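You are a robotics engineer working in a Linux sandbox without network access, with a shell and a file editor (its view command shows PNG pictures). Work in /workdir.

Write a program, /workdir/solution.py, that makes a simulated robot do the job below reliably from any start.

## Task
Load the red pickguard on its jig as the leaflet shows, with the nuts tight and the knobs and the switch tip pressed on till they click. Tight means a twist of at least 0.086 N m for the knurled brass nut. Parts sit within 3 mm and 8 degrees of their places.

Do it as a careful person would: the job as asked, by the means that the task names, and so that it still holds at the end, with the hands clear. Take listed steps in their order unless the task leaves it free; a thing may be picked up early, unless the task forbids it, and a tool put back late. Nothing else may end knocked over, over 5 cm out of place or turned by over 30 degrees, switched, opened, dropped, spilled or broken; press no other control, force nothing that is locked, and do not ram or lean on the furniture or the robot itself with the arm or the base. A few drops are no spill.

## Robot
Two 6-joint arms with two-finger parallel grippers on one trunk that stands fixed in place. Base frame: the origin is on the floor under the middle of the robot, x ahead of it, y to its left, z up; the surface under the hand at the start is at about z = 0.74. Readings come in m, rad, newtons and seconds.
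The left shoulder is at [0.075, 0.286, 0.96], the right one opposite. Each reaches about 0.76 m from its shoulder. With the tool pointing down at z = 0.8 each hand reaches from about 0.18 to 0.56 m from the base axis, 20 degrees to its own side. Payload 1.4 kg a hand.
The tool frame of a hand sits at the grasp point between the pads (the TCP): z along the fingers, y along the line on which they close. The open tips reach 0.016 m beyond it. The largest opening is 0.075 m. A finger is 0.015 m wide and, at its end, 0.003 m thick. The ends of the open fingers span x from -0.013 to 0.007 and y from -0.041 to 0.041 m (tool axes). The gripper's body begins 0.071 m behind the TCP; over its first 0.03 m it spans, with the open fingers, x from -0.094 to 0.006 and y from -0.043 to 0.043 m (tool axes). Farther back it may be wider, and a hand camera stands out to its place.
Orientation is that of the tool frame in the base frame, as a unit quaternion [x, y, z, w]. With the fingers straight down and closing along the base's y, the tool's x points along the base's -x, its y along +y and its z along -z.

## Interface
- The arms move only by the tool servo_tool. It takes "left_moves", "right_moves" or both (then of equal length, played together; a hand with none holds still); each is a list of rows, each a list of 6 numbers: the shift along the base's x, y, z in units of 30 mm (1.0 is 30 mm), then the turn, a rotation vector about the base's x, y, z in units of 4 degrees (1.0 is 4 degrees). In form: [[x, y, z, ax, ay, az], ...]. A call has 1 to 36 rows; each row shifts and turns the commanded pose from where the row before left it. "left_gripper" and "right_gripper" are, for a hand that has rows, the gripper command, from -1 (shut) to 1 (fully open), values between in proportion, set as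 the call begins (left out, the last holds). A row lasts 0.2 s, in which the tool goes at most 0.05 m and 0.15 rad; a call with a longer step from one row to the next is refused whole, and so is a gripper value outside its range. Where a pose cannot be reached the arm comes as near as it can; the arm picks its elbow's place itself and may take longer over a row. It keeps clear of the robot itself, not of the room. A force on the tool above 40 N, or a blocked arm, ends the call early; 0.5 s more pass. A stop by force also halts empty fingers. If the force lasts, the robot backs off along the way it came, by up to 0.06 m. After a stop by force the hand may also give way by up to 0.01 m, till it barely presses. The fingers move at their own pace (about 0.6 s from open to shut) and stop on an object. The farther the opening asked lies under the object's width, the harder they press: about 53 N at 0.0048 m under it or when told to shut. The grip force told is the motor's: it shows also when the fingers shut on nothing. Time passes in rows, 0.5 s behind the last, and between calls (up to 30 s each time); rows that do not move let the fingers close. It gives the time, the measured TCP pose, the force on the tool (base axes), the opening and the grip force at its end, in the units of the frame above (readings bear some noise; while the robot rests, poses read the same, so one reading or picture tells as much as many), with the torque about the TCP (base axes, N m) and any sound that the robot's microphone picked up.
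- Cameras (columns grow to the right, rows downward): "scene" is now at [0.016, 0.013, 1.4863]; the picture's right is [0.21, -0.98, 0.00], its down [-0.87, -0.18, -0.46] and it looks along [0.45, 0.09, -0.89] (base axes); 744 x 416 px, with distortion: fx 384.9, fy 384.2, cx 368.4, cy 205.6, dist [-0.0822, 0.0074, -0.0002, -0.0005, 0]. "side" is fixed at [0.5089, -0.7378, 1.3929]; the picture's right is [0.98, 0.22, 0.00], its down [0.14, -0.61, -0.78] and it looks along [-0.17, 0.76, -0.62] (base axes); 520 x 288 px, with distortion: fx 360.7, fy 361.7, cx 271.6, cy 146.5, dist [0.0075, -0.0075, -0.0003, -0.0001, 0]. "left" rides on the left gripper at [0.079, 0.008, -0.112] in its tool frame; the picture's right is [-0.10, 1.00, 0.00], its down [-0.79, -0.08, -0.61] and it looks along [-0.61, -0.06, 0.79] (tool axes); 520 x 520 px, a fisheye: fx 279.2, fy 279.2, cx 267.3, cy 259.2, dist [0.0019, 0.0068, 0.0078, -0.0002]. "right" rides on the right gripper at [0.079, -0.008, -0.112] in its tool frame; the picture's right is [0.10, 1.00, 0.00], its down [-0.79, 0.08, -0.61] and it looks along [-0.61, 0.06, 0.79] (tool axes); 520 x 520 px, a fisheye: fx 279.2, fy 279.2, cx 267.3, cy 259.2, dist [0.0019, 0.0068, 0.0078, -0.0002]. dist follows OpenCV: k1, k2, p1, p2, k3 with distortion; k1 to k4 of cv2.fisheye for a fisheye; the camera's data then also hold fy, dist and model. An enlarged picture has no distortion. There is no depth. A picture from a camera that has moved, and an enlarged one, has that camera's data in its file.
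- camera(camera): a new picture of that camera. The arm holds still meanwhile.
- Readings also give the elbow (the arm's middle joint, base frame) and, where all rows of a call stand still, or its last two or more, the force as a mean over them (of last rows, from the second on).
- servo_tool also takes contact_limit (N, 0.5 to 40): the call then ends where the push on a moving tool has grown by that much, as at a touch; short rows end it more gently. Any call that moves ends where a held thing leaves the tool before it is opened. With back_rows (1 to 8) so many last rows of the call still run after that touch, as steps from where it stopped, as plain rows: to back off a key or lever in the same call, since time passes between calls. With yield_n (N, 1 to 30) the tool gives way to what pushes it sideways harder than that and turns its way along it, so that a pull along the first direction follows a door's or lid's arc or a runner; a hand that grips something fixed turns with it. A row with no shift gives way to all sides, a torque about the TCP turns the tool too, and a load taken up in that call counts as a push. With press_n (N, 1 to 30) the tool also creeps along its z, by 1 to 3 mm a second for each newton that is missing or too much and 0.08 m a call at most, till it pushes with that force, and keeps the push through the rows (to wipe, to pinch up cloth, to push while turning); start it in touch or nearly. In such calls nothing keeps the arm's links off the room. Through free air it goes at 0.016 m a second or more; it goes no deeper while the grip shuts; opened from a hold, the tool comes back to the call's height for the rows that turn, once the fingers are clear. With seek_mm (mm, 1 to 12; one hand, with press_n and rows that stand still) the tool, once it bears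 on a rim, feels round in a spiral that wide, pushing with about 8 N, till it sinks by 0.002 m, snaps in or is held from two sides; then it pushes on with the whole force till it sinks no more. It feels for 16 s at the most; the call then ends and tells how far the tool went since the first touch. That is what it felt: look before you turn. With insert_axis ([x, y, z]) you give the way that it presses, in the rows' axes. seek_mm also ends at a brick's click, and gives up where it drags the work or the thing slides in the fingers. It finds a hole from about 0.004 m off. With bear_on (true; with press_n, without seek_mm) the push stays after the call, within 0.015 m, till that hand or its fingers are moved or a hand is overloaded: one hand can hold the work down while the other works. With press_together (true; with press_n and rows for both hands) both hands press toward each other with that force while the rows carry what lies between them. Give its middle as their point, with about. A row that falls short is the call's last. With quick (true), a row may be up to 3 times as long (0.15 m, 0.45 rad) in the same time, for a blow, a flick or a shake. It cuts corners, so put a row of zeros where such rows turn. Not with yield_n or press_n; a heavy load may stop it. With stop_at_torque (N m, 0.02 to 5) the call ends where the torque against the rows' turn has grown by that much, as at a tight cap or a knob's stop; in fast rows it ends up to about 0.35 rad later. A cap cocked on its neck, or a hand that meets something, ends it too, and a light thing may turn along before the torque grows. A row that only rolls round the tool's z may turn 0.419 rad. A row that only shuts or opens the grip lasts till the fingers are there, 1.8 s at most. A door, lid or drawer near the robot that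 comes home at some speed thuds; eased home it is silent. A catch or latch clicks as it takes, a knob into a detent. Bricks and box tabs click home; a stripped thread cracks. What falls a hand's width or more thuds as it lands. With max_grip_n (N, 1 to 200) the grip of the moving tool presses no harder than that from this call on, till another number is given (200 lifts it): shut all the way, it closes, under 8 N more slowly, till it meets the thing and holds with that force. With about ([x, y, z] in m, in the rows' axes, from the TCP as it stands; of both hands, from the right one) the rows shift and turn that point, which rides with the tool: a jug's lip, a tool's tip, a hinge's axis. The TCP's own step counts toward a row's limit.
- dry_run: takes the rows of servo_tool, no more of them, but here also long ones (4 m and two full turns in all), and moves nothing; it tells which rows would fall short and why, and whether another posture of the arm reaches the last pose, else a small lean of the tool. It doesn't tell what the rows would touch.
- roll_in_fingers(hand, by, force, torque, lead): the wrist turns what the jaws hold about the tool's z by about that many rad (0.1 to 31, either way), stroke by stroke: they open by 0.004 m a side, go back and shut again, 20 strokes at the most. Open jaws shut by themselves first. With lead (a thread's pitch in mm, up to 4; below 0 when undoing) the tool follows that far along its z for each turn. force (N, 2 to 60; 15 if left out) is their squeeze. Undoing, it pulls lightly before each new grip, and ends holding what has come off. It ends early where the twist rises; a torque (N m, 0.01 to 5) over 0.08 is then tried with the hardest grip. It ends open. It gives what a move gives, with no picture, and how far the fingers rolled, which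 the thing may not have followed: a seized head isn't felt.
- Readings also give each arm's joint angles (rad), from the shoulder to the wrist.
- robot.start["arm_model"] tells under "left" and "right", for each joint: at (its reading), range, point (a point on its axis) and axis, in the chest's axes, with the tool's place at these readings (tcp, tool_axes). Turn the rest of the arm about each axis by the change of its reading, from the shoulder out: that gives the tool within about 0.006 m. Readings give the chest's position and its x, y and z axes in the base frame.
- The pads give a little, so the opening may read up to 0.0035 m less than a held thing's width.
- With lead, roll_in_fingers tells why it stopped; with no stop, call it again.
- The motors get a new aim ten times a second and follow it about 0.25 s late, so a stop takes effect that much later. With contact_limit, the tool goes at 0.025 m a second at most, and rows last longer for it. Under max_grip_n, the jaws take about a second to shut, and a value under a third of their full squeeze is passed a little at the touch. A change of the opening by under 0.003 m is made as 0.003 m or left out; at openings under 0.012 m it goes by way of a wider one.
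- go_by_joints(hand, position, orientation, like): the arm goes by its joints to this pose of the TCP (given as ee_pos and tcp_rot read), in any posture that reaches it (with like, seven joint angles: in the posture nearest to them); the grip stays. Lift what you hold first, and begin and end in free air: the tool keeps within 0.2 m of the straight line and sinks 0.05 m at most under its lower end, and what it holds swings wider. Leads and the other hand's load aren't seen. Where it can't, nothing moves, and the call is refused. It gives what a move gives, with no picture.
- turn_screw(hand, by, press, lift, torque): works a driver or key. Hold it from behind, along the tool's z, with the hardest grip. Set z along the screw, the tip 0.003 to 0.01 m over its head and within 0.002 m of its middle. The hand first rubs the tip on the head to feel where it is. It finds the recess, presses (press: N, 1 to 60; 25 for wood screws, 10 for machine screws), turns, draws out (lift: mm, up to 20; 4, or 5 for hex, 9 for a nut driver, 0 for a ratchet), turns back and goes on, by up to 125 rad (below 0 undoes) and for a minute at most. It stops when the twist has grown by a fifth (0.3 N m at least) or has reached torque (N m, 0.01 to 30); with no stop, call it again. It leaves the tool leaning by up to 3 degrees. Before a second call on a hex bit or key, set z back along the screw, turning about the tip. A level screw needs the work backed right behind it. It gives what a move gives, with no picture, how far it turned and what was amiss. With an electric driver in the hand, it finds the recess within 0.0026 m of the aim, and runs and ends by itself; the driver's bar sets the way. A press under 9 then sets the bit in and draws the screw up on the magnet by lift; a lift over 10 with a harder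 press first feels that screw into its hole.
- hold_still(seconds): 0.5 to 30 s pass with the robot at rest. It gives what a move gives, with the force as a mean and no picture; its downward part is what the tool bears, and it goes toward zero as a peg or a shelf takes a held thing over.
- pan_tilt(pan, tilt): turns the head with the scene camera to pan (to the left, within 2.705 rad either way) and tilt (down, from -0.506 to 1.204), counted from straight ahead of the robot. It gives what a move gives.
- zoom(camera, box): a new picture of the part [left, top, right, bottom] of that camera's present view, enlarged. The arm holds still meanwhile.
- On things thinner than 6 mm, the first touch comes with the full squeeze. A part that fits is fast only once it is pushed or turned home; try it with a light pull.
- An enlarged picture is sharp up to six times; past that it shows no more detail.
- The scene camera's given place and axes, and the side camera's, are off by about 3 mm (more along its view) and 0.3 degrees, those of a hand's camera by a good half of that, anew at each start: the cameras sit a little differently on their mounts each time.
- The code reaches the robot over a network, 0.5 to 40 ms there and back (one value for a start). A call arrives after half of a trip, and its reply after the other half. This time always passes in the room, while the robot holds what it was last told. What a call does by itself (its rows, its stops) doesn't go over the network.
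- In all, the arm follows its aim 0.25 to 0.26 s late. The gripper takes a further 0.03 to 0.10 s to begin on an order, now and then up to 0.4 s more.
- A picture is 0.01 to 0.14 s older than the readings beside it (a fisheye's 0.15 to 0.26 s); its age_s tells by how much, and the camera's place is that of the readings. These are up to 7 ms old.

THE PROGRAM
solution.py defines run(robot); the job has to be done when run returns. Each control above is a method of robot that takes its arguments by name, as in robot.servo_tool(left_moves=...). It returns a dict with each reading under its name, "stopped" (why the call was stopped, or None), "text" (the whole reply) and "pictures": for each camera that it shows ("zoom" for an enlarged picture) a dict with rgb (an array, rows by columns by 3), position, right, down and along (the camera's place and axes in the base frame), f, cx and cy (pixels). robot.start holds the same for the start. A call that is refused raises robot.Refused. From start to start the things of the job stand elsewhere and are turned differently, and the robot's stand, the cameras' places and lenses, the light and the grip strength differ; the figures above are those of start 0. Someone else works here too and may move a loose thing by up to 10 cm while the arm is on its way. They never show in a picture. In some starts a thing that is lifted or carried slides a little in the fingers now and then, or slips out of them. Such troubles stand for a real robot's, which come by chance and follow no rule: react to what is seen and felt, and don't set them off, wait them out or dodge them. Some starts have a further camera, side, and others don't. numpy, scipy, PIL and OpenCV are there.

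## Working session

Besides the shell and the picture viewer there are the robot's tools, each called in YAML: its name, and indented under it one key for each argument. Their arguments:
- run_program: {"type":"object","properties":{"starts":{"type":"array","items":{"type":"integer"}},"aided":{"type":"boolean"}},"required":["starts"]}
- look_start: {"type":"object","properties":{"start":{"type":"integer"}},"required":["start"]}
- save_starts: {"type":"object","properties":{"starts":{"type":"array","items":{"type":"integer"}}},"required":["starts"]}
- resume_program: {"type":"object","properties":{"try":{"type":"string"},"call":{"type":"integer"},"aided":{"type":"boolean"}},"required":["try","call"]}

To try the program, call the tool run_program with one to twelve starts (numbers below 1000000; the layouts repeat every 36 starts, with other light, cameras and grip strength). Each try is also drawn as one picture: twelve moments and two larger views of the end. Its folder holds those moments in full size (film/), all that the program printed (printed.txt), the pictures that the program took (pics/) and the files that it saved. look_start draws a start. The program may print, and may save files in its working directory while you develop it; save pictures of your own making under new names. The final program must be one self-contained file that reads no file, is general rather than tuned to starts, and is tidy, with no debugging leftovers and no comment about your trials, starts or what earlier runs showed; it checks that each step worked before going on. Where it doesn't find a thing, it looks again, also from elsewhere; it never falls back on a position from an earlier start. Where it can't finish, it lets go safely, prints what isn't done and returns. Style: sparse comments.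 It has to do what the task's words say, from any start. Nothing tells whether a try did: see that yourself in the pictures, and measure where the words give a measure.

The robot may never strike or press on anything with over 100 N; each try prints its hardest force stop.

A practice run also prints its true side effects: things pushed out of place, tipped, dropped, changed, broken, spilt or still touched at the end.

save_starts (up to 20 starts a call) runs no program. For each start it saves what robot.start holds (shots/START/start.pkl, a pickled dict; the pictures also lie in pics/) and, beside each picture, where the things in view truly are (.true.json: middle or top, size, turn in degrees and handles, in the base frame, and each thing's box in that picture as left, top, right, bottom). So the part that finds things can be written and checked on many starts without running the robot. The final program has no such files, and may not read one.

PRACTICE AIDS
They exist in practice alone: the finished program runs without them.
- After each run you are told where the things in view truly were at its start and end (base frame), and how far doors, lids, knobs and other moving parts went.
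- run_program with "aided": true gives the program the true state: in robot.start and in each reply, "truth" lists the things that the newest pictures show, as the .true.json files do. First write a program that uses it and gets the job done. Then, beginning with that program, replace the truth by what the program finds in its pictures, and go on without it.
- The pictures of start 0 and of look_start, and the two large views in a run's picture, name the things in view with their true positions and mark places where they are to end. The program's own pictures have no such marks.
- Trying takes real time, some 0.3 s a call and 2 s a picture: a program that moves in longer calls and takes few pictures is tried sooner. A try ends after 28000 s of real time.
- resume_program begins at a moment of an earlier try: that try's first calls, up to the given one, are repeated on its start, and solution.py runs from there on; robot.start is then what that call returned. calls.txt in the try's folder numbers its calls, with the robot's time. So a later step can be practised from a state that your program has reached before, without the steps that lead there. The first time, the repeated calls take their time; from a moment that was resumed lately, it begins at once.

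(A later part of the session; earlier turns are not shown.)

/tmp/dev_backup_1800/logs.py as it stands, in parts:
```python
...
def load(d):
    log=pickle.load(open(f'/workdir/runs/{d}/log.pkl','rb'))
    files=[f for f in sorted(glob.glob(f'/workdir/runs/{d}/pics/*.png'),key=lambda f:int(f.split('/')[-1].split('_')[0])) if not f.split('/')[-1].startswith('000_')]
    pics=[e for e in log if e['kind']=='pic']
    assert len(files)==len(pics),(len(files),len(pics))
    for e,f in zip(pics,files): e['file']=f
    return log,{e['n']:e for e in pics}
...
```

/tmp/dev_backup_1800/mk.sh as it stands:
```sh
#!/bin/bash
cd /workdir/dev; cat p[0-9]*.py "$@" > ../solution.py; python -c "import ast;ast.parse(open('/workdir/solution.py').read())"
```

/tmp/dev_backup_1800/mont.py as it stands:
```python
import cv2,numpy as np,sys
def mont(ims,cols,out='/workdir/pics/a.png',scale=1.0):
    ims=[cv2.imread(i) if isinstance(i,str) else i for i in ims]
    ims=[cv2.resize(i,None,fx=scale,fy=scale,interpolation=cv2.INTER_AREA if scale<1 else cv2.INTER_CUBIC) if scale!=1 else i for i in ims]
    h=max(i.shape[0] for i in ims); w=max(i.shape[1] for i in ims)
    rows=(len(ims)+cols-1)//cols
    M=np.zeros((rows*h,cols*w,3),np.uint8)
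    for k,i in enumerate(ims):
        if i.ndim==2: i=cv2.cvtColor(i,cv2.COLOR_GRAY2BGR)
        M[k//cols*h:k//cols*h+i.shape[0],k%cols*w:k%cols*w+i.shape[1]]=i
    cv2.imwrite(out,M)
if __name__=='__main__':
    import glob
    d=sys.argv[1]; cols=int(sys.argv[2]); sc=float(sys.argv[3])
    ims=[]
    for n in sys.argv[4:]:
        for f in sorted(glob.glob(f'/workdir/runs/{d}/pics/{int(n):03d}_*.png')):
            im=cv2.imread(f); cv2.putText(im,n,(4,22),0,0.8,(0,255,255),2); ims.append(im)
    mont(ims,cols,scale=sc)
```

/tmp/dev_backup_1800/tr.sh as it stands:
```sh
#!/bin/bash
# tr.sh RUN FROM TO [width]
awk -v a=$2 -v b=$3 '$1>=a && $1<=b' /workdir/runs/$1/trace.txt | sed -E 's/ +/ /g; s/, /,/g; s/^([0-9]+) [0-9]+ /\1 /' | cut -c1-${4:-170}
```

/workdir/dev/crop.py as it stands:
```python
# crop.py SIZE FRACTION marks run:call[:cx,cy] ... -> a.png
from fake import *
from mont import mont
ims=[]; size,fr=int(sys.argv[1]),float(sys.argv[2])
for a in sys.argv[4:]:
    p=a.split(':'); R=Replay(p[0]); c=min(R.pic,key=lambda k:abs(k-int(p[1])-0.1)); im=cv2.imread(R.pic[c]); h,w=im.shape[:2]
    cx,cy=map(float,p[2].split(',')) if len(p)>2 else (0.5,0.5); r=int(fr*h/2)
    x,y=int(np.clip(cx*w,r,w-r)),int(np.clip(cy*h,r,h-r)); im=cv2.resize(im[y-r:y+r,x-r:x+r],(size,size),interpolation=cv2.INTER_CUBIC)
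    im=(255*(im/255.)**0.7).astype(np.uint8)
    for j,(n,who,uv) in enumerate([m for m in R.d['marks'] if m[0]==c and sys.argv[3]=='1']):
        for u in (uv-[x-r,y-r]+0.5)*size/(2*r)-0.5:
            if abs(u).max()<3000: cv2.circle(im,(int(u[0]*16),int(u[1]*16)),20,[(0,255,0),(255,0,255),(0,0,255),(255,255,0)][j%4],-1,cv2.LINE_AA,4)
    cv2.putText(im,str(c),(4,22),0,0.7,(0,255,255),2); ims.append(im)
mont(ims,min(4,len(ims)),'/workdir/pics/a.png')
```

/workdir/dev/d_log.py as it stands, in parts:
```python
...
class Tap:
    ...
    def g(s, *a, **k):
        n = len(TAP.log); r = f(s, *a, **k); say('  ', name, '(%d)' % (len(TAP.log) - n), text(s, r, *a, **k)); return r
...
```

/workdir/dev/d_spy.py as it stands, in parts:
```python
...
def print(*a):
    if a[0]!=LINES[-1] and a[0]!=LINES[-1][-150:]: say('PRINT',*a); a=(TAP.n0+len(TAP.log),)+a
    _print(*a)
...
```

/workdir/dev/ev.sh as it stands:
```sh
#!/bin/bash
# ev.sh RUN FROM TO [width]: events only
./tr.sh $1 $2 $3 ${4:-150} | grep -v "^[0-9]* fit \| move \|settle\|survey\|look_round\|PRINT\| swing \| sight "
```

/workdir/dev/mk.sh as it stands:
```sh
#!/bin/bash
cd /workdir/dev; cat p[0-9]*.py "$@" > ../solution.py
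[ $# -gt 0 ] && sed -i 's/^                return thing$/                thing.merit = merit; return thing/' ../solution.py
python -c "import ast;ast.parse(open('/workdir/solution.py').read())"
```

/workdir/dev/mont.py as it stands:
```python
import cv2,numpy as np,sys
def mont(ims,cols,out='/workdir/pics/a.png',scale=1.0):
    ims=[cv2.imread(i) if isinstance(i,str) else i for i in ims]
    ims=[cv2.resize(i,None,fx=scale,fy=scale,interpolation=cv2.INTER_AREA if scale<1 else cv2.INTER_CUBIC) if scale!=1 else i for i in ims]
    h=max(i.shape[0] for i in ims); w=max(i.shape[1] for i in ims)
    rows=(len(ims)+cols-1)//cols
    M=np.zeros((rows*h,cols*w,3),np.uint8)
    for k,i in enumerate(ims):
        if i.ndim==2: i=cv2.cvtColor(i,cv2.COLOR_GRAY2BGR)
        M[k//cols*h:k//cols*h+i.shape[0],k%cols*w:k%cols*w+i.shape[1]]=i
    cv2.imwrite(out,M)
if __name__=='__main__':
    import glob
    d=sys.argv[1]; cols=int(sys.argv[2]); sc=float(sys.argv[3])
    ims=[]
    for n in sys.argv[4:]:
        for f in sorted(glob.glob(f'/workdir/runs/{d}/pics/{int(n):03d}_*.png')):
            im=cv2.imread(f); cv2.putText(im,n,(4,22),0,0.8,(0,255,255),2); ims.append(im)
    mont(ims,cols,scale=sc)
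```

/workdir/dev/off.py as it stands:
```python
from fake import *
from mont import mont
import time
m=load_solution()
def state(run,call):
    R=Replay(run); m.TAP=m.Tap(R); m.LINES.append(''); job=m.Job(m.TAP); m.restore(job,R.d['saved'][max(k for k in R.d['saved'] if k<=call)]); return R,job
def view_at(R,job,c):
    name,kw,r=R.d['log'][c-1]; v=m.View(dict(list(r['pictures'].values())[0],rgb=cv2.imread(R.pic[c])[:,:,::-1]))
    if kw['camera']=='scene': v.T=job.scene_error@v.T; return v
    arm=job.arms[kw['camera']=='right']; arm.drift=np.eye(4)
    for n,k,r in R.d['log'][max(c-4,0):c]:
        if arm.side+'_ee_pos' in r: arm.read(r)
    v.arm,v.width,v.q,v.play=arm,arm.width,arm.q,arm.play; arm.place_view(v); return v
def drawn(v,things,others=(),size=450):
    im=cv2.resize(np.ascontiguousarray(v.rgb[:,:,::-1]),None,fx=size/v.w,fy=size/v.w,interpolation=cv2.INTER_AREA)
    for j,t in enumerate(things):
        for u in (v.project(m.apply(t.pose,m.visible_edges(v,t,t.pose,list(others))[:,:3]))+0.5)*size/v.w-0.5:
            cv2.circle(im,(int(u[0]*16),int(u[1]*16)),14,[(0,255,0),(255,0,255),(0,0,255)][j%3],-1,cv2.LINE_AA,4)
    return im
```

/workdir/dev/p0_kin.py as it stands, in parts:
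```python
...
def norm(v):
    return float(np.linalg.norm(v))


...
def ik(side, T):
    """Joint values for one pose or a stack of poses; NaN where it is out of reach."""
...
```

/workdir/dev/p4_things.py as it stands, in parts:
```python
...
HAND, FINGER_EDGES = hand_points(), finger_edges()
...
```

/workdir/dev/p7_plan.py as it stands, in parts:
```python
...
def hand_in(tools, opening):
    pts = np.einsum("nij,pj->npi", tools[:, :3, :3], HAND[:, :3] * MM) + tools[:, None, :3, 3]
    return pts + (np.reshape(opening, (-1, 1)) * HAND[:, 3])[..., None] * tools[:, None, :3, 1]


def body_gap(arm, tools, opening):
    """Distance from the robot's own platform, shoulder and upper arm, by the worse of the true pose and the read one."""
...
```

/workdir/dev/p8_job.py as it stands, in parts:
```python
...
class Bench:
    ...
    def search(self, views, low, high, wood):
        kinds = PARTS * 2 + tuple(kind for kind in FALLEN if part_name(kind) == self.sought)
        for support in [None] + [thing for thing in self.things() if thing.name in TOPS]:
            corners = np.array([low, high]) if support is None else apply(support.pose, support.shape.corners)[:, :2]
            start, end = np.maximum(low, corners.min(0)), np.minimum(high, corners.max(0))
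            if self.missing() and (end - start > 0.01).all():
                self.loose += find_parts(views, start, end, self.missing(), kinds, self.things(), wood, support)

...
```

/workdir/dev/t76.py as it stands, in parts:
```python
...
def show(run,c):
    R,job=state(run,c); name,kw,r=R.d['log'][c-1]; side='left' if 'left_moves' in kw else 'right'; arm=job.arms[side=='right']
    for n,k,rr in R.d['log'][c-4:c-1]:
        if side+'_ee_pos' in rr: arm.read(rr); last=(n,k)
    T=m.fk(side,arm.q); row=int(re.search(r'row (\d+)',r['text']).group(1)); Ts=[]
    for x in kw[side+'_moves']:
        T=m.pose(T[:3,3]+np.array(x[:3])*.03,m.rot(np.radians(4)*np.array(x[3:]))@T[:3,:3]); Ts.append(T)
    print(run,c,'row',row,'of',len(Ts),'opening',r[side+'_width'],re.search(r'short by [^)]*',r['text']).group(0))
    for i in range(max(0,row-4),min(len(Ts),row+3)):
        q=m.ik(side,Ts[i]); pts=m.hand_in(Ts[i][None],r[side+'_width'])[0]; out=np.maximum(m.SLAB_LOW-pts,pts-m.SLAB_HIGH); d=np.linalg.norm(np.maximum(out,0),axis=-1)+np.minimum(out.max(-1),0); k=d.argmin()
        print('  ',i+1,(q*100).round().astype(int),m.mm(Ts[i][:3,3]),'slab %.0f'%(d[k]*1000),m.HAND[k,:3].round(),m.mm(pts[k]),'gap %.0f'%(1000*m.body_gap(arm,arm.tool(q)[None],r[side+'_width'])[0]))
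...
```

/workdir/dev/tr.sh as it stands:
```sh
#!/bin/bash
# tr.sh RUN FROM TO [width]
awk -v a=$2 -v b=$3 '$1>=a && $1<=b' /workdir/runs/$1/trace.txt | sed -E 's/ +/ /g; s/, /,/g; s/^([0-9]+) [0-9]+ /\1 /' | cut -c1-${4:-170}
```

```bash
cd /workdir/dev; ./mk.sh d_log.py d_spy.py d_main.py; cat > t77.py <<'E'
from off import *
import pickle,re
d=pickle.load(open('/workdir/runs/031_start0/dry.pkl','rb'))
def slab(T,o):
    pts=m.hand_in(T[None],o)[0]; out=np.maximum(m.SLAB_LOW-pts,pts-m.SLAB_HIGH); g=np.linalg.norm(np.maximum(out,0),axis=-1)+np.minimum(out.max(-1),0); k=g.argmin(); return g[k]*1000,m.HAND[k]
class A:
    def __init__(s,side): s.side=side
    def rough_joints(s,T): return m.ik(s.side,T)
rows=[]
for side,o,P,t in d:
    r=re.search(r"\(row (\d+): the arm would meet the robot's body; short by ([\d.]+)",t)
    if not r or int(r.group(1))<2: continue
    T=P[int(r.group(1))-1]; g,k=slab(T,o); g2,k2=slab(T,0.075); b=m.body_gap(A(side),T[None],o)[0]*1000
    rows.append((o,g,g2,b,k,k2,float(r.group(2))*1000))
for o in (0.075,0.025):
    R=[r for r in rows if r[0]==o and r[1]-r[3]<0.5]
    print(o,len(R),'own',np.percentile([r[1] for r in R],[0,10,50,90,100]).round(),'full',np.percentile([r[2] for r in R],[0,10,50,90,100]).round())
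for r in sorted([r for r in rows if r[0]==0.025],key=lambda r:-r[3])[:25]: print(np.round(r[:4],3),r[4],r[5],r[6])
E
python t77.py
```

```text
0.075 72 own [-20.  -8.  -5.  -1.   4.] full [-20.  -8.  -5.  -1.   4.]
0.025 154 own [-23. -16.  -6.  -2.   6.] full [-32. -26. -17.  -4.  18.]
[0.  5.8 3.2 5.8] [  7.  -27.  -45.   -0.5] [  7.  -19.4 -30.   -0.5] 5.0
[0.  3.7 3.7 3.7] [  94.  -22. -103.    0.] [  94.  -22. -103.    0.] 4.0
[0.  3.4 0.2 3.4] [  94.  -22. -103.    0.] [  7.  -27.  -45.   -0.5] 3.0
[0.  3.2 3.2 3.2] [  94.  -22. -103.    0.] [  94.  -22. -103.    0.] 4.0
[ 0.  66.2 49.9  2.1] [ 7.  -5.6  3.  -0.5] [ 7.  -4.4  9.  -0.5] 4.0
[  0.    2.  -16.7   2. ] [-31.9  10.1 -12.9   0.5] [-26.1   7.6  -7.1   0.5] 6.0
[ 0.   1.8 -0.9  1.8] [  7.   27.  -45.    0.5] [  7.   27.  -45.    0.5] 5.0
[ 0.  68.4 68.4  0.9] [  94.  -22. -103.    0.] [  94.  -22. -103.    0.] 6.0
[ 0.   0.6 -3.2  0.6] [  6.  -55.9 -71.    0. ] [  7.  -27.  -45.   -0.5] 3.0
[ 0.  17.9 15.   0.2] [ 7.  -3.  16.  -0.5] [ 7.  -3.  16.  -0.5] 5.0
[ 0.  40.4 33.8 -0.2] [  7.   27.  -45.    0.5] [  7.   19.4 -30.    0.5] 6.0
[ 0.  -0.3 -3.5 -0.3] [  7.  -11.3 -15.   -0.5] [  7.  -11.3 -15.   -0.5] 4.0
[ 0.  16.6  4.5 -0.6] [  7.  -11.3 -15.   -0.5] [ 7.  -7.2 -5.  -0.5] 6.0
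[ 0.   8.   8.  -0.7] [  94.   22. -103.    0.] [  94.   22. -103.    0.] 4.0
[ 0.  35.4 45.9 -0.7] [ 7.   0.  13.   0.5] [ 7.   0.  13.   0.5] 5.0
[  0.   -0.9 -18.5  -0.9] [-3.  -3.  16.  -0.5] [-8.8 -4.2 10.2 -0.5] 7.0
[ 0.  -1.1 -4.8 -1.1] [  7.    0.  -30.    0.5] [  7.   27.  -45.    0.5] 6.0
[ 0.  -1.1 -5.2 -1.1] [ 7.  -5.6  3.  -0.5] [ 7.  -7.2 -5.  -0.5] 3.0
[ 0.  -1.2  5.8 -1.2] [  7.    0.  -45.   -0.5] [  6.  -19.5 -71.    0. ] 3.0
[ 0.  -1.2 -1.6 -1.2] [  7.  -27.  -45.   -0.5] [  7.  -27.  -45.   -0.5] 3.0
[ 0.  -1.4 -2.4 -1.4] [  7.  -11.3 -15.   -0.5] [  7.  -11.3 -15.   -0.5] 3.0
[ 0.  40.5 36.  -1.6] [ 7.   3.  16.   0.5] [ 7.   3.  16.   0.5] 3.0
[ 0.  -1.7 -1.7 -1.7] [  94.   22. -103.    0.] [  94.   22. -103.    0.] 4.0
[  0.   -1.8 -20.6  -1.8] [ 7.   3.  16.   0.5] [ 7.   3.  16.   0.5] 3.0
[ 0.  19.6 17.9 -2. ] [ 7.  -3.  16.  -0.5] [ 7.  -3.  16.  -0.5] 6.0
```

```bash
cd /workdir/dev; sed -e "s/pts=m.hand_in(Ts\[i\]\[None\],r\[side+'_width'\])/pts=m.hand_in(Ts[i][None],arm.width)/" -e "s/range(max(0,row-4),min(len(Ts),row+3))/range(max(0,row-2),min(len(Ts),row))/" -e "s/'opening',r\[side+'_width'\]/'opening before',arm.width/" t76.py > t78.py; python t78.py | cut -c1-150
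```

```text
039_start85 547 row 5 of 6 opening before 0.0232 short by 0.004 m and 0.0 rad
   4 [110  98 119  78 -31 -90] [297.7, 131.2, 772.6] slab 1 [  94.   22. -133.] [160.9, 134.7, 863.7] gap -5
   5 [110  99 120  77 -31 -90] [297.4, 131.4, 768.1] slab -2 [  94.   22. -133.] [160.6, 134.7, 859.2] gap -5
039_start86 549 row 35 of 36 opening before 0.0749 short by 0.005 m and 0.0 rad
   34 [-74  26 261 -25 -71 -89] [223.8, 38.7, 787.7] slab -3 [-65. -24. -39.] [158.7, 40.9, 860.3] gap 14
   35 [-74  28 262 -28 -71 -89] [223.6, 39.0, 783.4] slab -5 [-65. -24. -39.] [158.5, 41.2, 856.1] gap 13
039_start86 566 row 20 of 28 opening before 0.0749 short by 0.005 m and 0.0 rad
   19 [113  60 172  80   1  66] [235.6, 14.6, 812.8] slab -5 [-74.  26. -42.] [157.8, 72.7, 856.3] gap 14
   20 [113  61 173  78   1  66] [235.6, 14.7, 806.6] slab -8 [-84.  27. -45.] [154.6, 82.0, 853.3] gap 14
041_start144 812 row 29 of 36 opening before 0.025 short by 0.006 m and 0.0 rad
   28 [ 58  51 213  93  66  95] [187.9, -129.9, 808.0] slab 2 [ 7.  3. 16.] [164.7, -130.1, 805.3] gap 12
   29 [ 58  52 215  90  66  94] [184.4, -129.9, 802.7] slab -2 [ 7.  3. 16.] [161.2, -130.1, 800.1] gap 11
041_start144 844 row 35 of 36 opening before 0.0749 short by 0.004 m and 0.0 rad
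   34 [  71   66  185  110   50 -178] [206.6, -19.9, 824.4] slab 2 [ 7. -3. 16.] [164.7, -28.2, 835.5] gap 26
   35 [  71   66  187  107   50 -178] [203.2, -19.9, 819.2] slab -2 [ 7. -3. 16.] [161.4, -28.2, 830.3] gap 23
041_start144 958 row 20 of 29 opening before 0.0749 short by 0.006 m and 0.0 rad
   19 [-94  72 162  89 -56 -29] [204.4, -28.7, 815.1] slab -1 [ 7. -3. 16.] [161.9, -37.6, 822.4] gap 31
   20 [-95  72 164  86 -56 -29] [200.7, -28.6, 809.5] slab -5 [ 7. -3. 16.] [158.2, -37.6, 816.9] gap 27
```

```bash
cd /workdir/dev; for r in 147 150 122; do echo == $r; ./ev.sh 041_start$r 1 9999 170 | grep -v "see_held\|descend\|feel\|gauge\|touch" | awk '/DROP switch/{f=1} /STEP 10 switch/{f=1} f' | grep -v " grip " | head -32; done; grep -h DROP ../runs/041_start{147,150,122}/printed.txt
```

```text
== 147
566 STEP 10 switch
566 PICK switch left [291.4,373.3,740.0] w 12.0 lean -22 final
582 FAILED Failed('the left arm was stopped on its way')
586 STEP 10 switch
589 resume (3) RESUMED
589 PICK switch right [490.5,-20.8,745.7] w 50.0 lean 12 via [387.0,-182.9]
595 FAILED Failed('the switch is not where it was')
606 find_guard (0) [([475.9,299.6,760.9],[-0.1,0.1,4.2])]
609 at_rest (0) lying switch [504.0,-32.9,775.5] tilt 0 sup 0.50
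612 at_rest (0) lying switch [504.4,-32.6,771.2] tilt 0 sup 0.54
612 any_way (0) lying switch [504.4,-32.6,771.2] tilt 0 sup 0.55
612 inspect (6) lying switch [504.4,-32.6,765.2] 34
612 STEP 10 switch
615 at_rest (0) lying switch [504.7,-32.8,770.6] tilt 0 sup 0.54
618 at_rest (0) lying switch [503.9,-33.4,767.4] tilt 0 sup 0.65
618 any_way (0) lying switch [503.9,-33.4,767.4] tilt 0 sup 0.59
618 inspect (6) lying switch [503.9,-33.4,761.4] 34
623 bear True 3.0 [469.3,-30.9,771.5] [-1.1,0.1,1.8]
624 bear True 3.0 [470.7,-32.5,771.0] [-2.4,-0.3,3.0]
625 bear True 3.0 [471.7,-33.2,771.1] [-5.4,-1.0,4.6]
630 at_rest (0) switch [503.1,-37.0,786.3] tilt 0 sup 0.57
633 at_rest (0) switch [507.0,-34.3,788.3] tilt 0 sup 0.53
633 any_way (0) PROPPED switch [503.0,-28.5,773.3] tilt 84 sup 0.47
633 inspect (7) switch [503.0,-28.5,765.3] -0
633 slide (15) SLID
633 PICK switch right [503.0,-28.5,765.3] w 38.7 lean 22 via [387.0,-182.9]
695 at_rest (0) switch [386.3,-193.7,762.8] tilt 0 sup 0.58
698 at_rest (0) switch [386.3,-193.7,763.6] tilt 0 sup 0.57
698 any_way (0) PROPPED switch [382.1,-187.4,747.3] tilt 89 sup 0.46
698 inspect (6) switch [382.1,-187.4,740.9] -0
698 PICK switch right [382.1,-187.4,740.9] w 37.6 lean -0 via [467.0,-312.9]
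711 FAILED Failed('the fingers did not close on the switch')
== 150
479 STEP 10 switch
479 PICK switch left [222.0,123.2,740.0] w 50.0 lean -0 final
501 FAILED Failed('the left arm was stopped on its way')
516 find_guard (0) [([427.9,336.4,760.8],[-0.1,0.1,0.3])]
519 at_rest (0) switch [255.0,40.4,762.9] tilt 0 sup 0.63
522 at_rest (0) switch [255.0,40.4,762.9] tilt 0 sup 0.63
522 any_way (0) PROPPED switch [254.8,37.3,746.6] tilt 88 sup 0.50
522 inspect (6) switch [254.8,37.3,740.0] -0
522 STEP 10 switch
525 at_rest (0) switch [255.3,39.9,762.7] tilt 0 sup 0.61
528 at_rest (0) switch [254.3,39.7,761.4] tilt 0 sup 0.61
528 any_way (0) PROPPED switch [255.2,36.4,745.2] tilt 88 sup 0.50
528 inspect (6) switch [255.2,36.4,738.7] 0
528 PICK switch right [255.2,36.4,738.7] w 42.1 lean 22 via [328.9,-261.7]
558 at_rest (0) switch [325.1,-263.7,762.9] tilt 0 sup 0.58
561 at_rest (0) switch [325.1,-263.7,762.6] tilt 0 sup 0.58
561 any_way (0) PROPPED switch [329.7,-258.5,747.1] tilt 84 sup 0.45
561 inspect (6) switch [329.7,-258.5,739.7] 0
561 PICK switch right [329.7,-258.5,739.7] w 39.2 lean -0 via [338.9,-101.7]
585 at_rest (0) switch [332.6,-117.0,762.8] tilt 0 sup 0.55
588 at_rest (0) switch [332.1,-114.9,763.8] tilt 0 sup 0.56
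588 any_way (0) PROPPED switch [336.3,-113.0,747.1] tilt 89 sup 0.46
588 inspect (6) switch [336.3,-113.0,740.9] -0
588 PICK switch right [336.3,-113.0,740.9] w 37.6 lean -0 via [328.9,-261.7]
600 FAILED Failed('the fingers did not close on the switch')
616 find_guard (0) [([427.9,336.4,760.8],[-0.1,0.1,0.3])]
616 STEP 10 switch
619 at_rest (0) switch [328.6,-112.3,762.0] tilt 0 sup 0.60
622 at_rest (0) switch [328.6,-112.3,759.1] tilt 0 sup 0.59
622 any_way (0) switch [328.6,-112.3,759.1] tilt 0 sup 0.43
622 inspect (6) switch [328.4,-112.4,736.3] -78
622 PICK switch right [328.4,-112.4,736.3] w 12.0 lean 12 final
== 122
556 STEP 10 switch
556 PICK switch left [240.7,119.1,740.0] w 12.0 lean -0 final
571 FAILED Failed('the left arm was stopped on its way')
585 find_guard (0) [([420.1,280.5,760.8],[-0.1,0.1,-5.1])]
589 at_rest (0) lying switch [389.2,65.2,775.9] tilt 0 sup 0.42
592 at_rest (0) switch [387.0,60.0,791.8] tilt 0 sup 0.33
592 any_way (0) lying switch [389.2,65.2,775.9] tilt 0 sup 0.42
592 inspect (7) lying switch [389.2,65.2,769.9] 80
592 STEP 10 switch
595 at_rest (0) switch [382.9,78.2,792.6] tilt 0 sup 0.64
598 at_rest (0) switch [381.0,67.5,791.3] tilt 0 sup 0.64
598 any_way (0) switch [381.0,67.5,791.3] tilt 0 sup 0.41
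598 inspect (6) switch [381.1,67.5,768.4] 80
598 PICK switch left [381.1,67.5,768.4] w 12.0 lean 12 final
601 FAILED Failed('the switch is not where it was')
611 find_guard (0) [([420.1,280.5,760.8],[-0.1,0.1,-5.1])]
615 at_rest (0) switch [389.9,75.6,792.6] tilt 0 sup 0.36
618 at_rest (0) switch [387.4,74.5,773.1] tilt 0 sup 0.50
618 any_way (0) PROPPED switch [391.3,73.7,773.2] tilt 1 sup 0.48
618 inspect (7) switch [391.3,73.7,750.2] -0
618 STEP 10 switch
621 at_rest (0) switch [388.3,74.9,773.0] tilt 0 sup 0.39
624 at_rest (0) switch [390.8,75.4,793.7] tilt 0 sup 0.61
624 any_way (0) switch [390.8,75.4,793.7] tilt 0 sup 0.44
624 inspect (6) switch [390.3,75.5,770.9] 80
624 PICK switch left [390.3,75.5,770.9] w 12.0 lean -12 final
633 FAILED Failed('the fingers did not close on the switch')
646 find_guard (0) [([420.1,280.5,760.8],[-0.1,0.1,-5.1])]
717 STEP 10 switch
721 at_rest (0) switch [541.2,253.1,762.6] tilt 0 sup 0.49
724 at_rest (0) switch [548.4,252.0,750.8] tilt 0 sup 0.21
724 any_way (0) PROPPED switch [541.9,250.1,754.9] tilt 59 sup 0.33
306 DROP cover [412.6, 115.4, 797.2] 18 27
582 DROP switch [495.4, -14.9, 798.9] 19 23
183 DROP coil [388.4, 120.8, 797.1] 18 20
501 DROP switch [346.6, 59.7, 827.2] 11 21
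94 DROP coil [434.1, -61.6, 800.8] 9 18
240 DROP cover [529.5, -125.6, 792.2] 16 33
377 DROP pot [398.6, -36.8, 793.4] 20 23
571 DROP switch [369.7, 25.0, 814.8] 11 20
```

```bash
cd /workdir/dev; python crop.py 400 0.7 0 041_start150:519 041_start150:522 041_start150:558 041_start150:561 041_start147:609 041_start147:612 041_start122:589 041_start122:592; tail -5 ../runs/041_start150/printed.txt; ls ../runs/041_start150
```

```text
797 Trouble: the switch is not where it was
830 Trouble: the fingers did not close on the switch
830 Stopped: the fingers did not close on the switch
836 Not done: switch, pickguard, nut, nut, nut, knob, knob, knob, switch tip
836 1515 real 1743 cpu 383
calls.txt
film
film.png
log.pkl
pics
printed.txt
solution.py
trace.txt
```

View /workdir/pics/a.png

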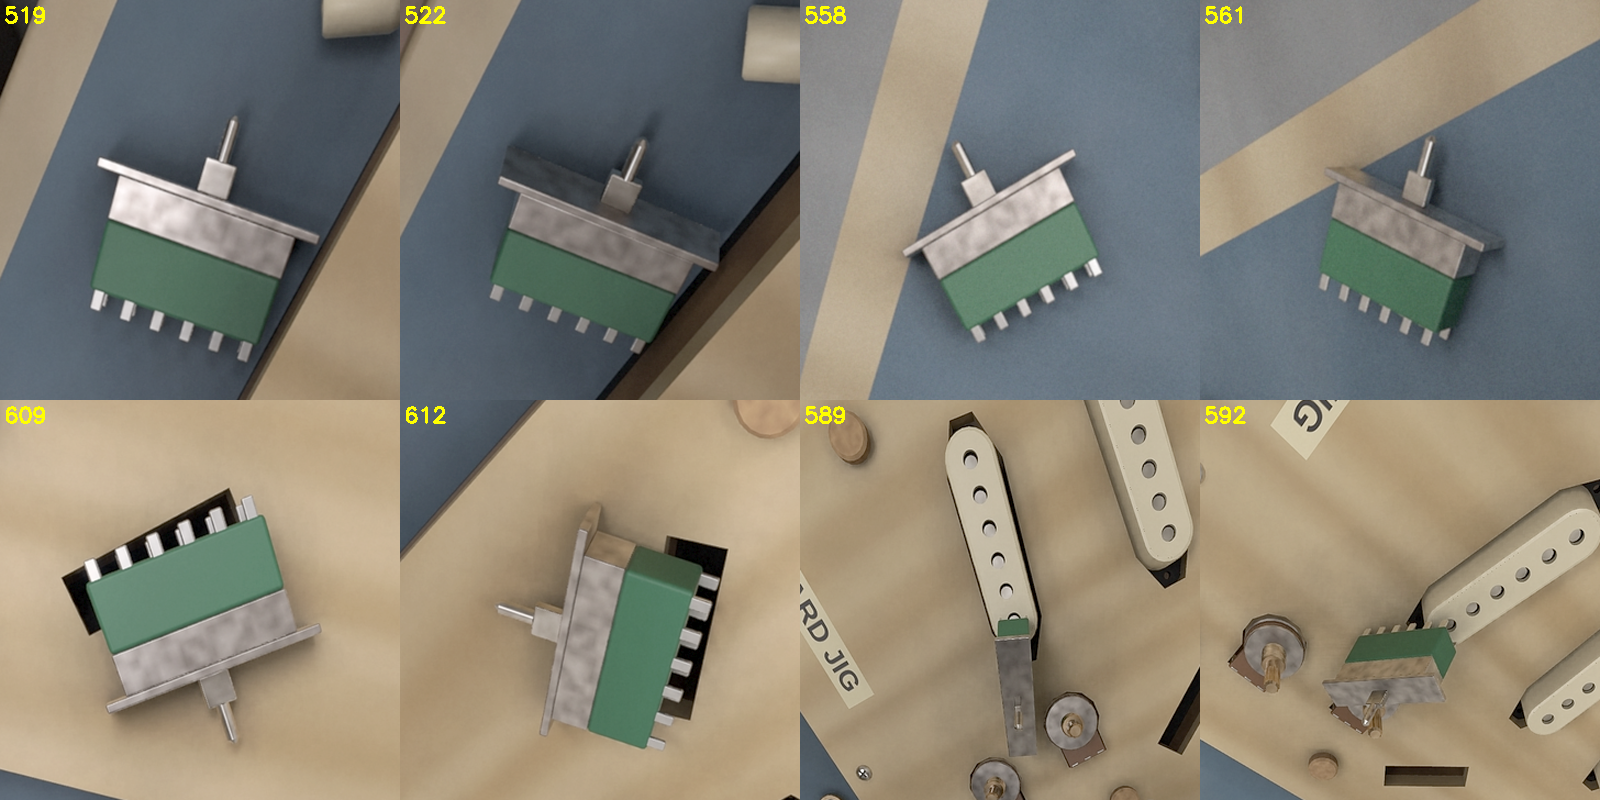

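```bash
cd /workdir/dev; for r in 149 117; do echo == $r; grep -h DROP ../runs/041_start$r/printed.txt; done; ./tr.sh 041_start149 1 9999 150 | awk '/STEP 10 switch/{f=1} /STEP 11/{f=0} f' | grep -v " move \|survey\|look_round\| fit match" | tail -22;  ./ev.sh 041_start117 1 9999 150 | grep -v "see_held\|descend\|feel\|gauge\|touch\| grip \|find_guard" | tail -48
```

```text
== 149
258 DROP cover [425.6, -51.2, 780.0] 5 16
371 DROP pot [304.8, 77.5, 810.5] 33 47
547 DROP switch [379.9, 128.6, 797.1] 22 24
1429 DROP knob [368.3, 11.1, 784.1] 4 10
== 117
179 DROP coil [501.6, -8.7, 810.1] 11 16
267 DROP cover [605.9, -12.5, 810.1] 13 18
530 STEP 10 switch
530 PICK switch left [168.6,516.3,740.0] w 12.0 lean -0 final
536 settle (0) err 0.6 at [-0.5,-0.2,-0.7] [-0.1,0.0,0.0]
537 settle (0) err 0.3 at [-0.3,0.0,0.5] [-0.1,0.0,-0.0]
539 grip (1) 11.8
540 grip (1) 11.1
542 see_held sup 0.63 n 135 [-0.1,0.2,0.1] [0.5,-0.1,-0.2]
545 grip (1) 23.1
546 grip (1) 0.0
547 PRINT DROP switch [379.9,128.6,797.1] 22 24
547 FAILED Failed('the left arm was stopped on its way')
547 PRINT Trouble: the left arm was stopped on its way
550 grip (1) 11.0
551 STEP 10 switch
554 fit fit_mounted sup 0.66 n 298 [-0.1,-0.2,-0.4] [-0.1,0.0,0.0]
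554 sight (1) 
555 fit fit_mounted sup 0.68 n 278 [0.0,0.0,0.2] [-0.0,-0.0,0.0]
555 sight (1) 
555 fit check_seated sup 0.46 n 158 [-0.4,0.8,-2.2] [-1.8,-1.0,-0.3]
555 fit refit sup 0.18 n 155 [0.1,0.3,-0.0] [-0.0,0.0,0.4]
555 check_seated (1) SEATED switch [0.0,0.0,0.0] [0.0,0.0,0.0]
555 resume (4) RESUMED
475 inspect (3) cover [451.1,-367.0,739.6] 75
475 PICK cover right [451.1,-367.0,739.6] w 18.4 lean -30 final
478 FAILED Failed('the cover is not where it was')
490 STEP 5 cover
494 at_rest (0) cover [543.5,-402.4,748.3] tilt 0 sup 0.77
494 inspect (4) cover [543.5,-402.4,739.3] 73
494 PICK cover right [543.5,-402.4,739.3] w 18.4 lean -22 final
533 check_seated (1) SEATED cover [0.1,-0.0,0.0] [-0.0,0.0,0.3]
533 STEP 6 cover
539 bear True 0.0 [650.4,-59.0,781.6] [-1.7,-0.3,-0.5]
540 bear True 0.0 [651.4,-48.8,779.9] [-3.1,-2.5,1.5]
541 bear True 0.0 [651.7,-38.6,779.1] [-0.7,-0.2,0.3]
546 at_rest (0) lying lying cover [648.4,2.5,778.2] tilt 0 sup 0.65
546 inspect (4) lying lying cover [648.4,2.5,769.2] 76
546 slide (13) SLID
546 PICK lying lying cover left [648.4,2.5,769.2] w 70.4 lean 50 via [330.7,142.0]
553 FAILED Failed('the left arm was stopped')
568 STEP 6 cover
572 at_rest (0) lying lying cover [648.6,4.0,779.1] tilt 0 sup 0.71
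572 inspect (4) lying lying cover [648.6,4.0,770.1] 76
572 PICK lying lying cover left [648.6,4.0,770.1] w 70.4 lean 50 via [330.7,142.0]
579 FAILED Failed('the left arm was stopped')
597 at_rest (0) lying cover [487.5,-396.3,749.0] tilt 0 sup 0.30
600 at_rest (0) lying cover [386.8,-379.7,729.7] tilt 0 sup 0.21
600 any_way (0) PROPPED cover [392.5,-380.8,730.6] tilt 97 sup 0.27
674 STEP 6 cover
674 FAILED Failed('the cover is not to be found')
689 at_rest (0) lying cover [487.4,-396.2,749.0] tilt 0 sup 0.31
692 at_rest (0) lying cover [387.0,-379.5,729.8] tilt 0 sup 0.21
692 any_way (0) PROPPED cover [393.7,-380.5,730.8] tilt 97 sup 0.28
766 STEP 6 cover
766 FAILED Failed('the cover is not to be found')
781 at_rest (0) lying cover [487.4,-396.1,749.0] tilt 0 sup 0.31
784 at_rest (0) lying cover [384.3,-379.6,729.0] tilt 0 sup 0.21
784 any_way (0) PROPPED cover [392.2,-380.6,729.9] tilt 97 sup 0.27
858 STEP 6 cover
858 FAILED Failed('the cover is not to be found')
873 at_rest (0) lying cover [487.5,-396.5,749.0] tilt 0 sup 0.31
876 at_rest (0) lying cover [381.2,-380.0,728.8] tilt 0 sup 0.21
876 any_way (0) PROPPED cover [387.6,-380.9,729.9] tilt 97 sup 0.29
950 STEP 6 cover
950 FAILED Failed('the cover is not to be found')
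965 at_rest (0) lying cover [485.5,-396.7,749.0] tilt 0 sup 0.30
968 at_rest (0) lying cover [381.8,-380.3,727.7] tilt 0 sup 0.20
968 any_way (0) PROPPED cover [387.5,-381.3,728.8] tilt 97 sup 0.29
1042 STEP 6 cover
1042 FAILED Failed('the cover is not to be found')
1045 real 2297 cpu 569
```

```bash
cd /workdir/dev; python crop.py 400 1.0 1 041_start149:554 041_start149:555 041_start117:546 041_start117:572 041_start117:597 041_start117:600 041_start117:548 041_start117:551; ./tr.sh 041_start117 546 600 210 | grep -v "fit match\|fit rate" | head -24; ./ev.sh 041_start117 260 480 150 | grep -v "see_held\|descend\|feel\|gauge\|touch\| grip \|find_guard" | head -40
```

```text
546 at_rest (0) lying lying cover [648.4,2.5,778.2] tilt 0 sup 0.65
546 inspect (4) lying lying cover [648.4,2.5,769.2] 76
546 slide (13) SLID
546 PICK lying lying cover left [648.4,2.5,769.2] w 70.4 lean 50 via [330.7,142.0]
553 FAILED Failed('the left arm was stopped')
553 PRINT Trouble: the left arm was stopped
556 grip (1) 74.6
557 move (1) [1.7,-1.2,5.9] [-0.2,-0.5,-0.0]
568 fit find_large sup 0.67 n 489 [0.7,2.0,-0.5] [-0.0,0.1,0.6]
568 find_guard (0) [([517.4,223.0,761.0],[-0.0,0.1,9.3])]
568 fit find_large sup 0.59 n 89 [-2.0,-0.2,0.2] [-0.0,-0.0,0.0]
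568 fit find_large sup 0.48 n 96 [-0.8,-2.2,0.0] [0.0,0.0,0.6]
568 survey (11) jig [520.7,-18.0,770.0] pickgua(517,223,761|9) switch(321,253,740|60) pot(367,-354,740|-1) pot(330,-118,740|81) pot(323,-3,740|155) knob(497,-189,740|-0) knob(434,-166,740|-0) knob(400,-287,740|
568 look_round (0) pickgua(517,223,761|9) switch(321,253,740|60) pot(367,-354,740|-1) pot(330,-118,740|81) pot(323,-3,740|155) knob(497,-189,740|-0) knob(434,-166,740|-0) knob(400,-287,740|-0) nut(596,-288,740|
568 STEP 6 cover
572 at_rest (0) lying lying cover [648.6,4.0,779.1] tilt 0 sup 0.71
572 inspect (4) lying lying cover [648.6,4.0,770.1] 76
572 PICK lying lying cover left [648.6,4.0,770.1] w 70.4 lean 50 via [330.7,142.0]
579 FAILED Failed('the left arm was stopped')
579 PRINT Trouble: the left arm was stopped
582 grip (1) 74.6
583 move (1) [0.3,-0.5,6.8] [-0.1,-0.1,-0.0]
594 fit find_large sup 0.67 n 489 [0.7,2.0,-0.5] [-0.0,0.1,0.6]
594 find_guard (0) [([517.4,223.0,761.0],[-0.0,0.1,9.3])]
267 FAILED Failed('the right arm was stopped on its way')
271 STEP 4 cover
274 resume (3) RESUMED
274 PICK cover right [602.0,13.6,766.0] w 18.4 lean 42 via [450.7,-368.0]
278 FAILED Failed('the cover is not where it was')
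294 at_rest (0) lying lying cover [649.0,-14.7,779.0] tilt 0 sup 0.49
298 at_rest (0) lying lying cover [649.9,-18.0,775.8] tilt 0 sup 0.67
298 any_way (0) lying lying cover [649.9,-18.0,775.8] tilt 0 sup 0.68
298 inspect (8) lying lying cover [650.0,-18.0,766.8] 79
298 STEP 4 cover
301 at_rest (0) cover [602.0,-396.5,748.0] tilt 0 sup 0.82
301 inspect (3) cover [602.0,-396.5,739.0] 1
301 PICK cover right [602.0,-396.5,739.0] w 70.4 lean 42 final
305 FAILED Failed('the right arm was stopped')
309 ! servo_tool stopped in row 7 (right hand): the arm was blocked (hand on something outside); the commanded pose is now the measured one
323 STEP 4 cover
327 at_rest (0) cover [598.2,-400.1,747.8] tilt 0 sup 0.81
327 inspect (4) cover [598.2,-400.1,738.8] 1
327 PICK cover right [598.2,-400.1,738.8] w 70.4 lean 42 final
380 FAILED Failed("the fingers don't get round the cover")
394 STEP 4 cover
398 at_rest (0) cover [596.1,-401.2,748.0] tilt 0 sup 0.81
398 inspect (4) cover [596.1,-401.2,738.9] 3
398 PICK cover right [596.1,-401.2,738.9] w 70.4 lean 50 final
451 check_seated (1) SEATED cover [-0.4,-0.2,-0.0] [-0.0,-0.0,0.1]
451 STEP 5 cover
451 PICK cover right [724.5,-350.0,740.0] w 70.4 lean 50 via [450.7,-368.0]
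475 at_rest (0) cover [451.1,-367.0,748.6] tilt 0 sup 0.75
475 inspect (3) cover [451.1,-367.0,739.6] 75
475 PICK cover right [451.1,-367.0,739.6] w 18.4 lean -30 final
478 FAILED Failed('the cover is not where it was')
```

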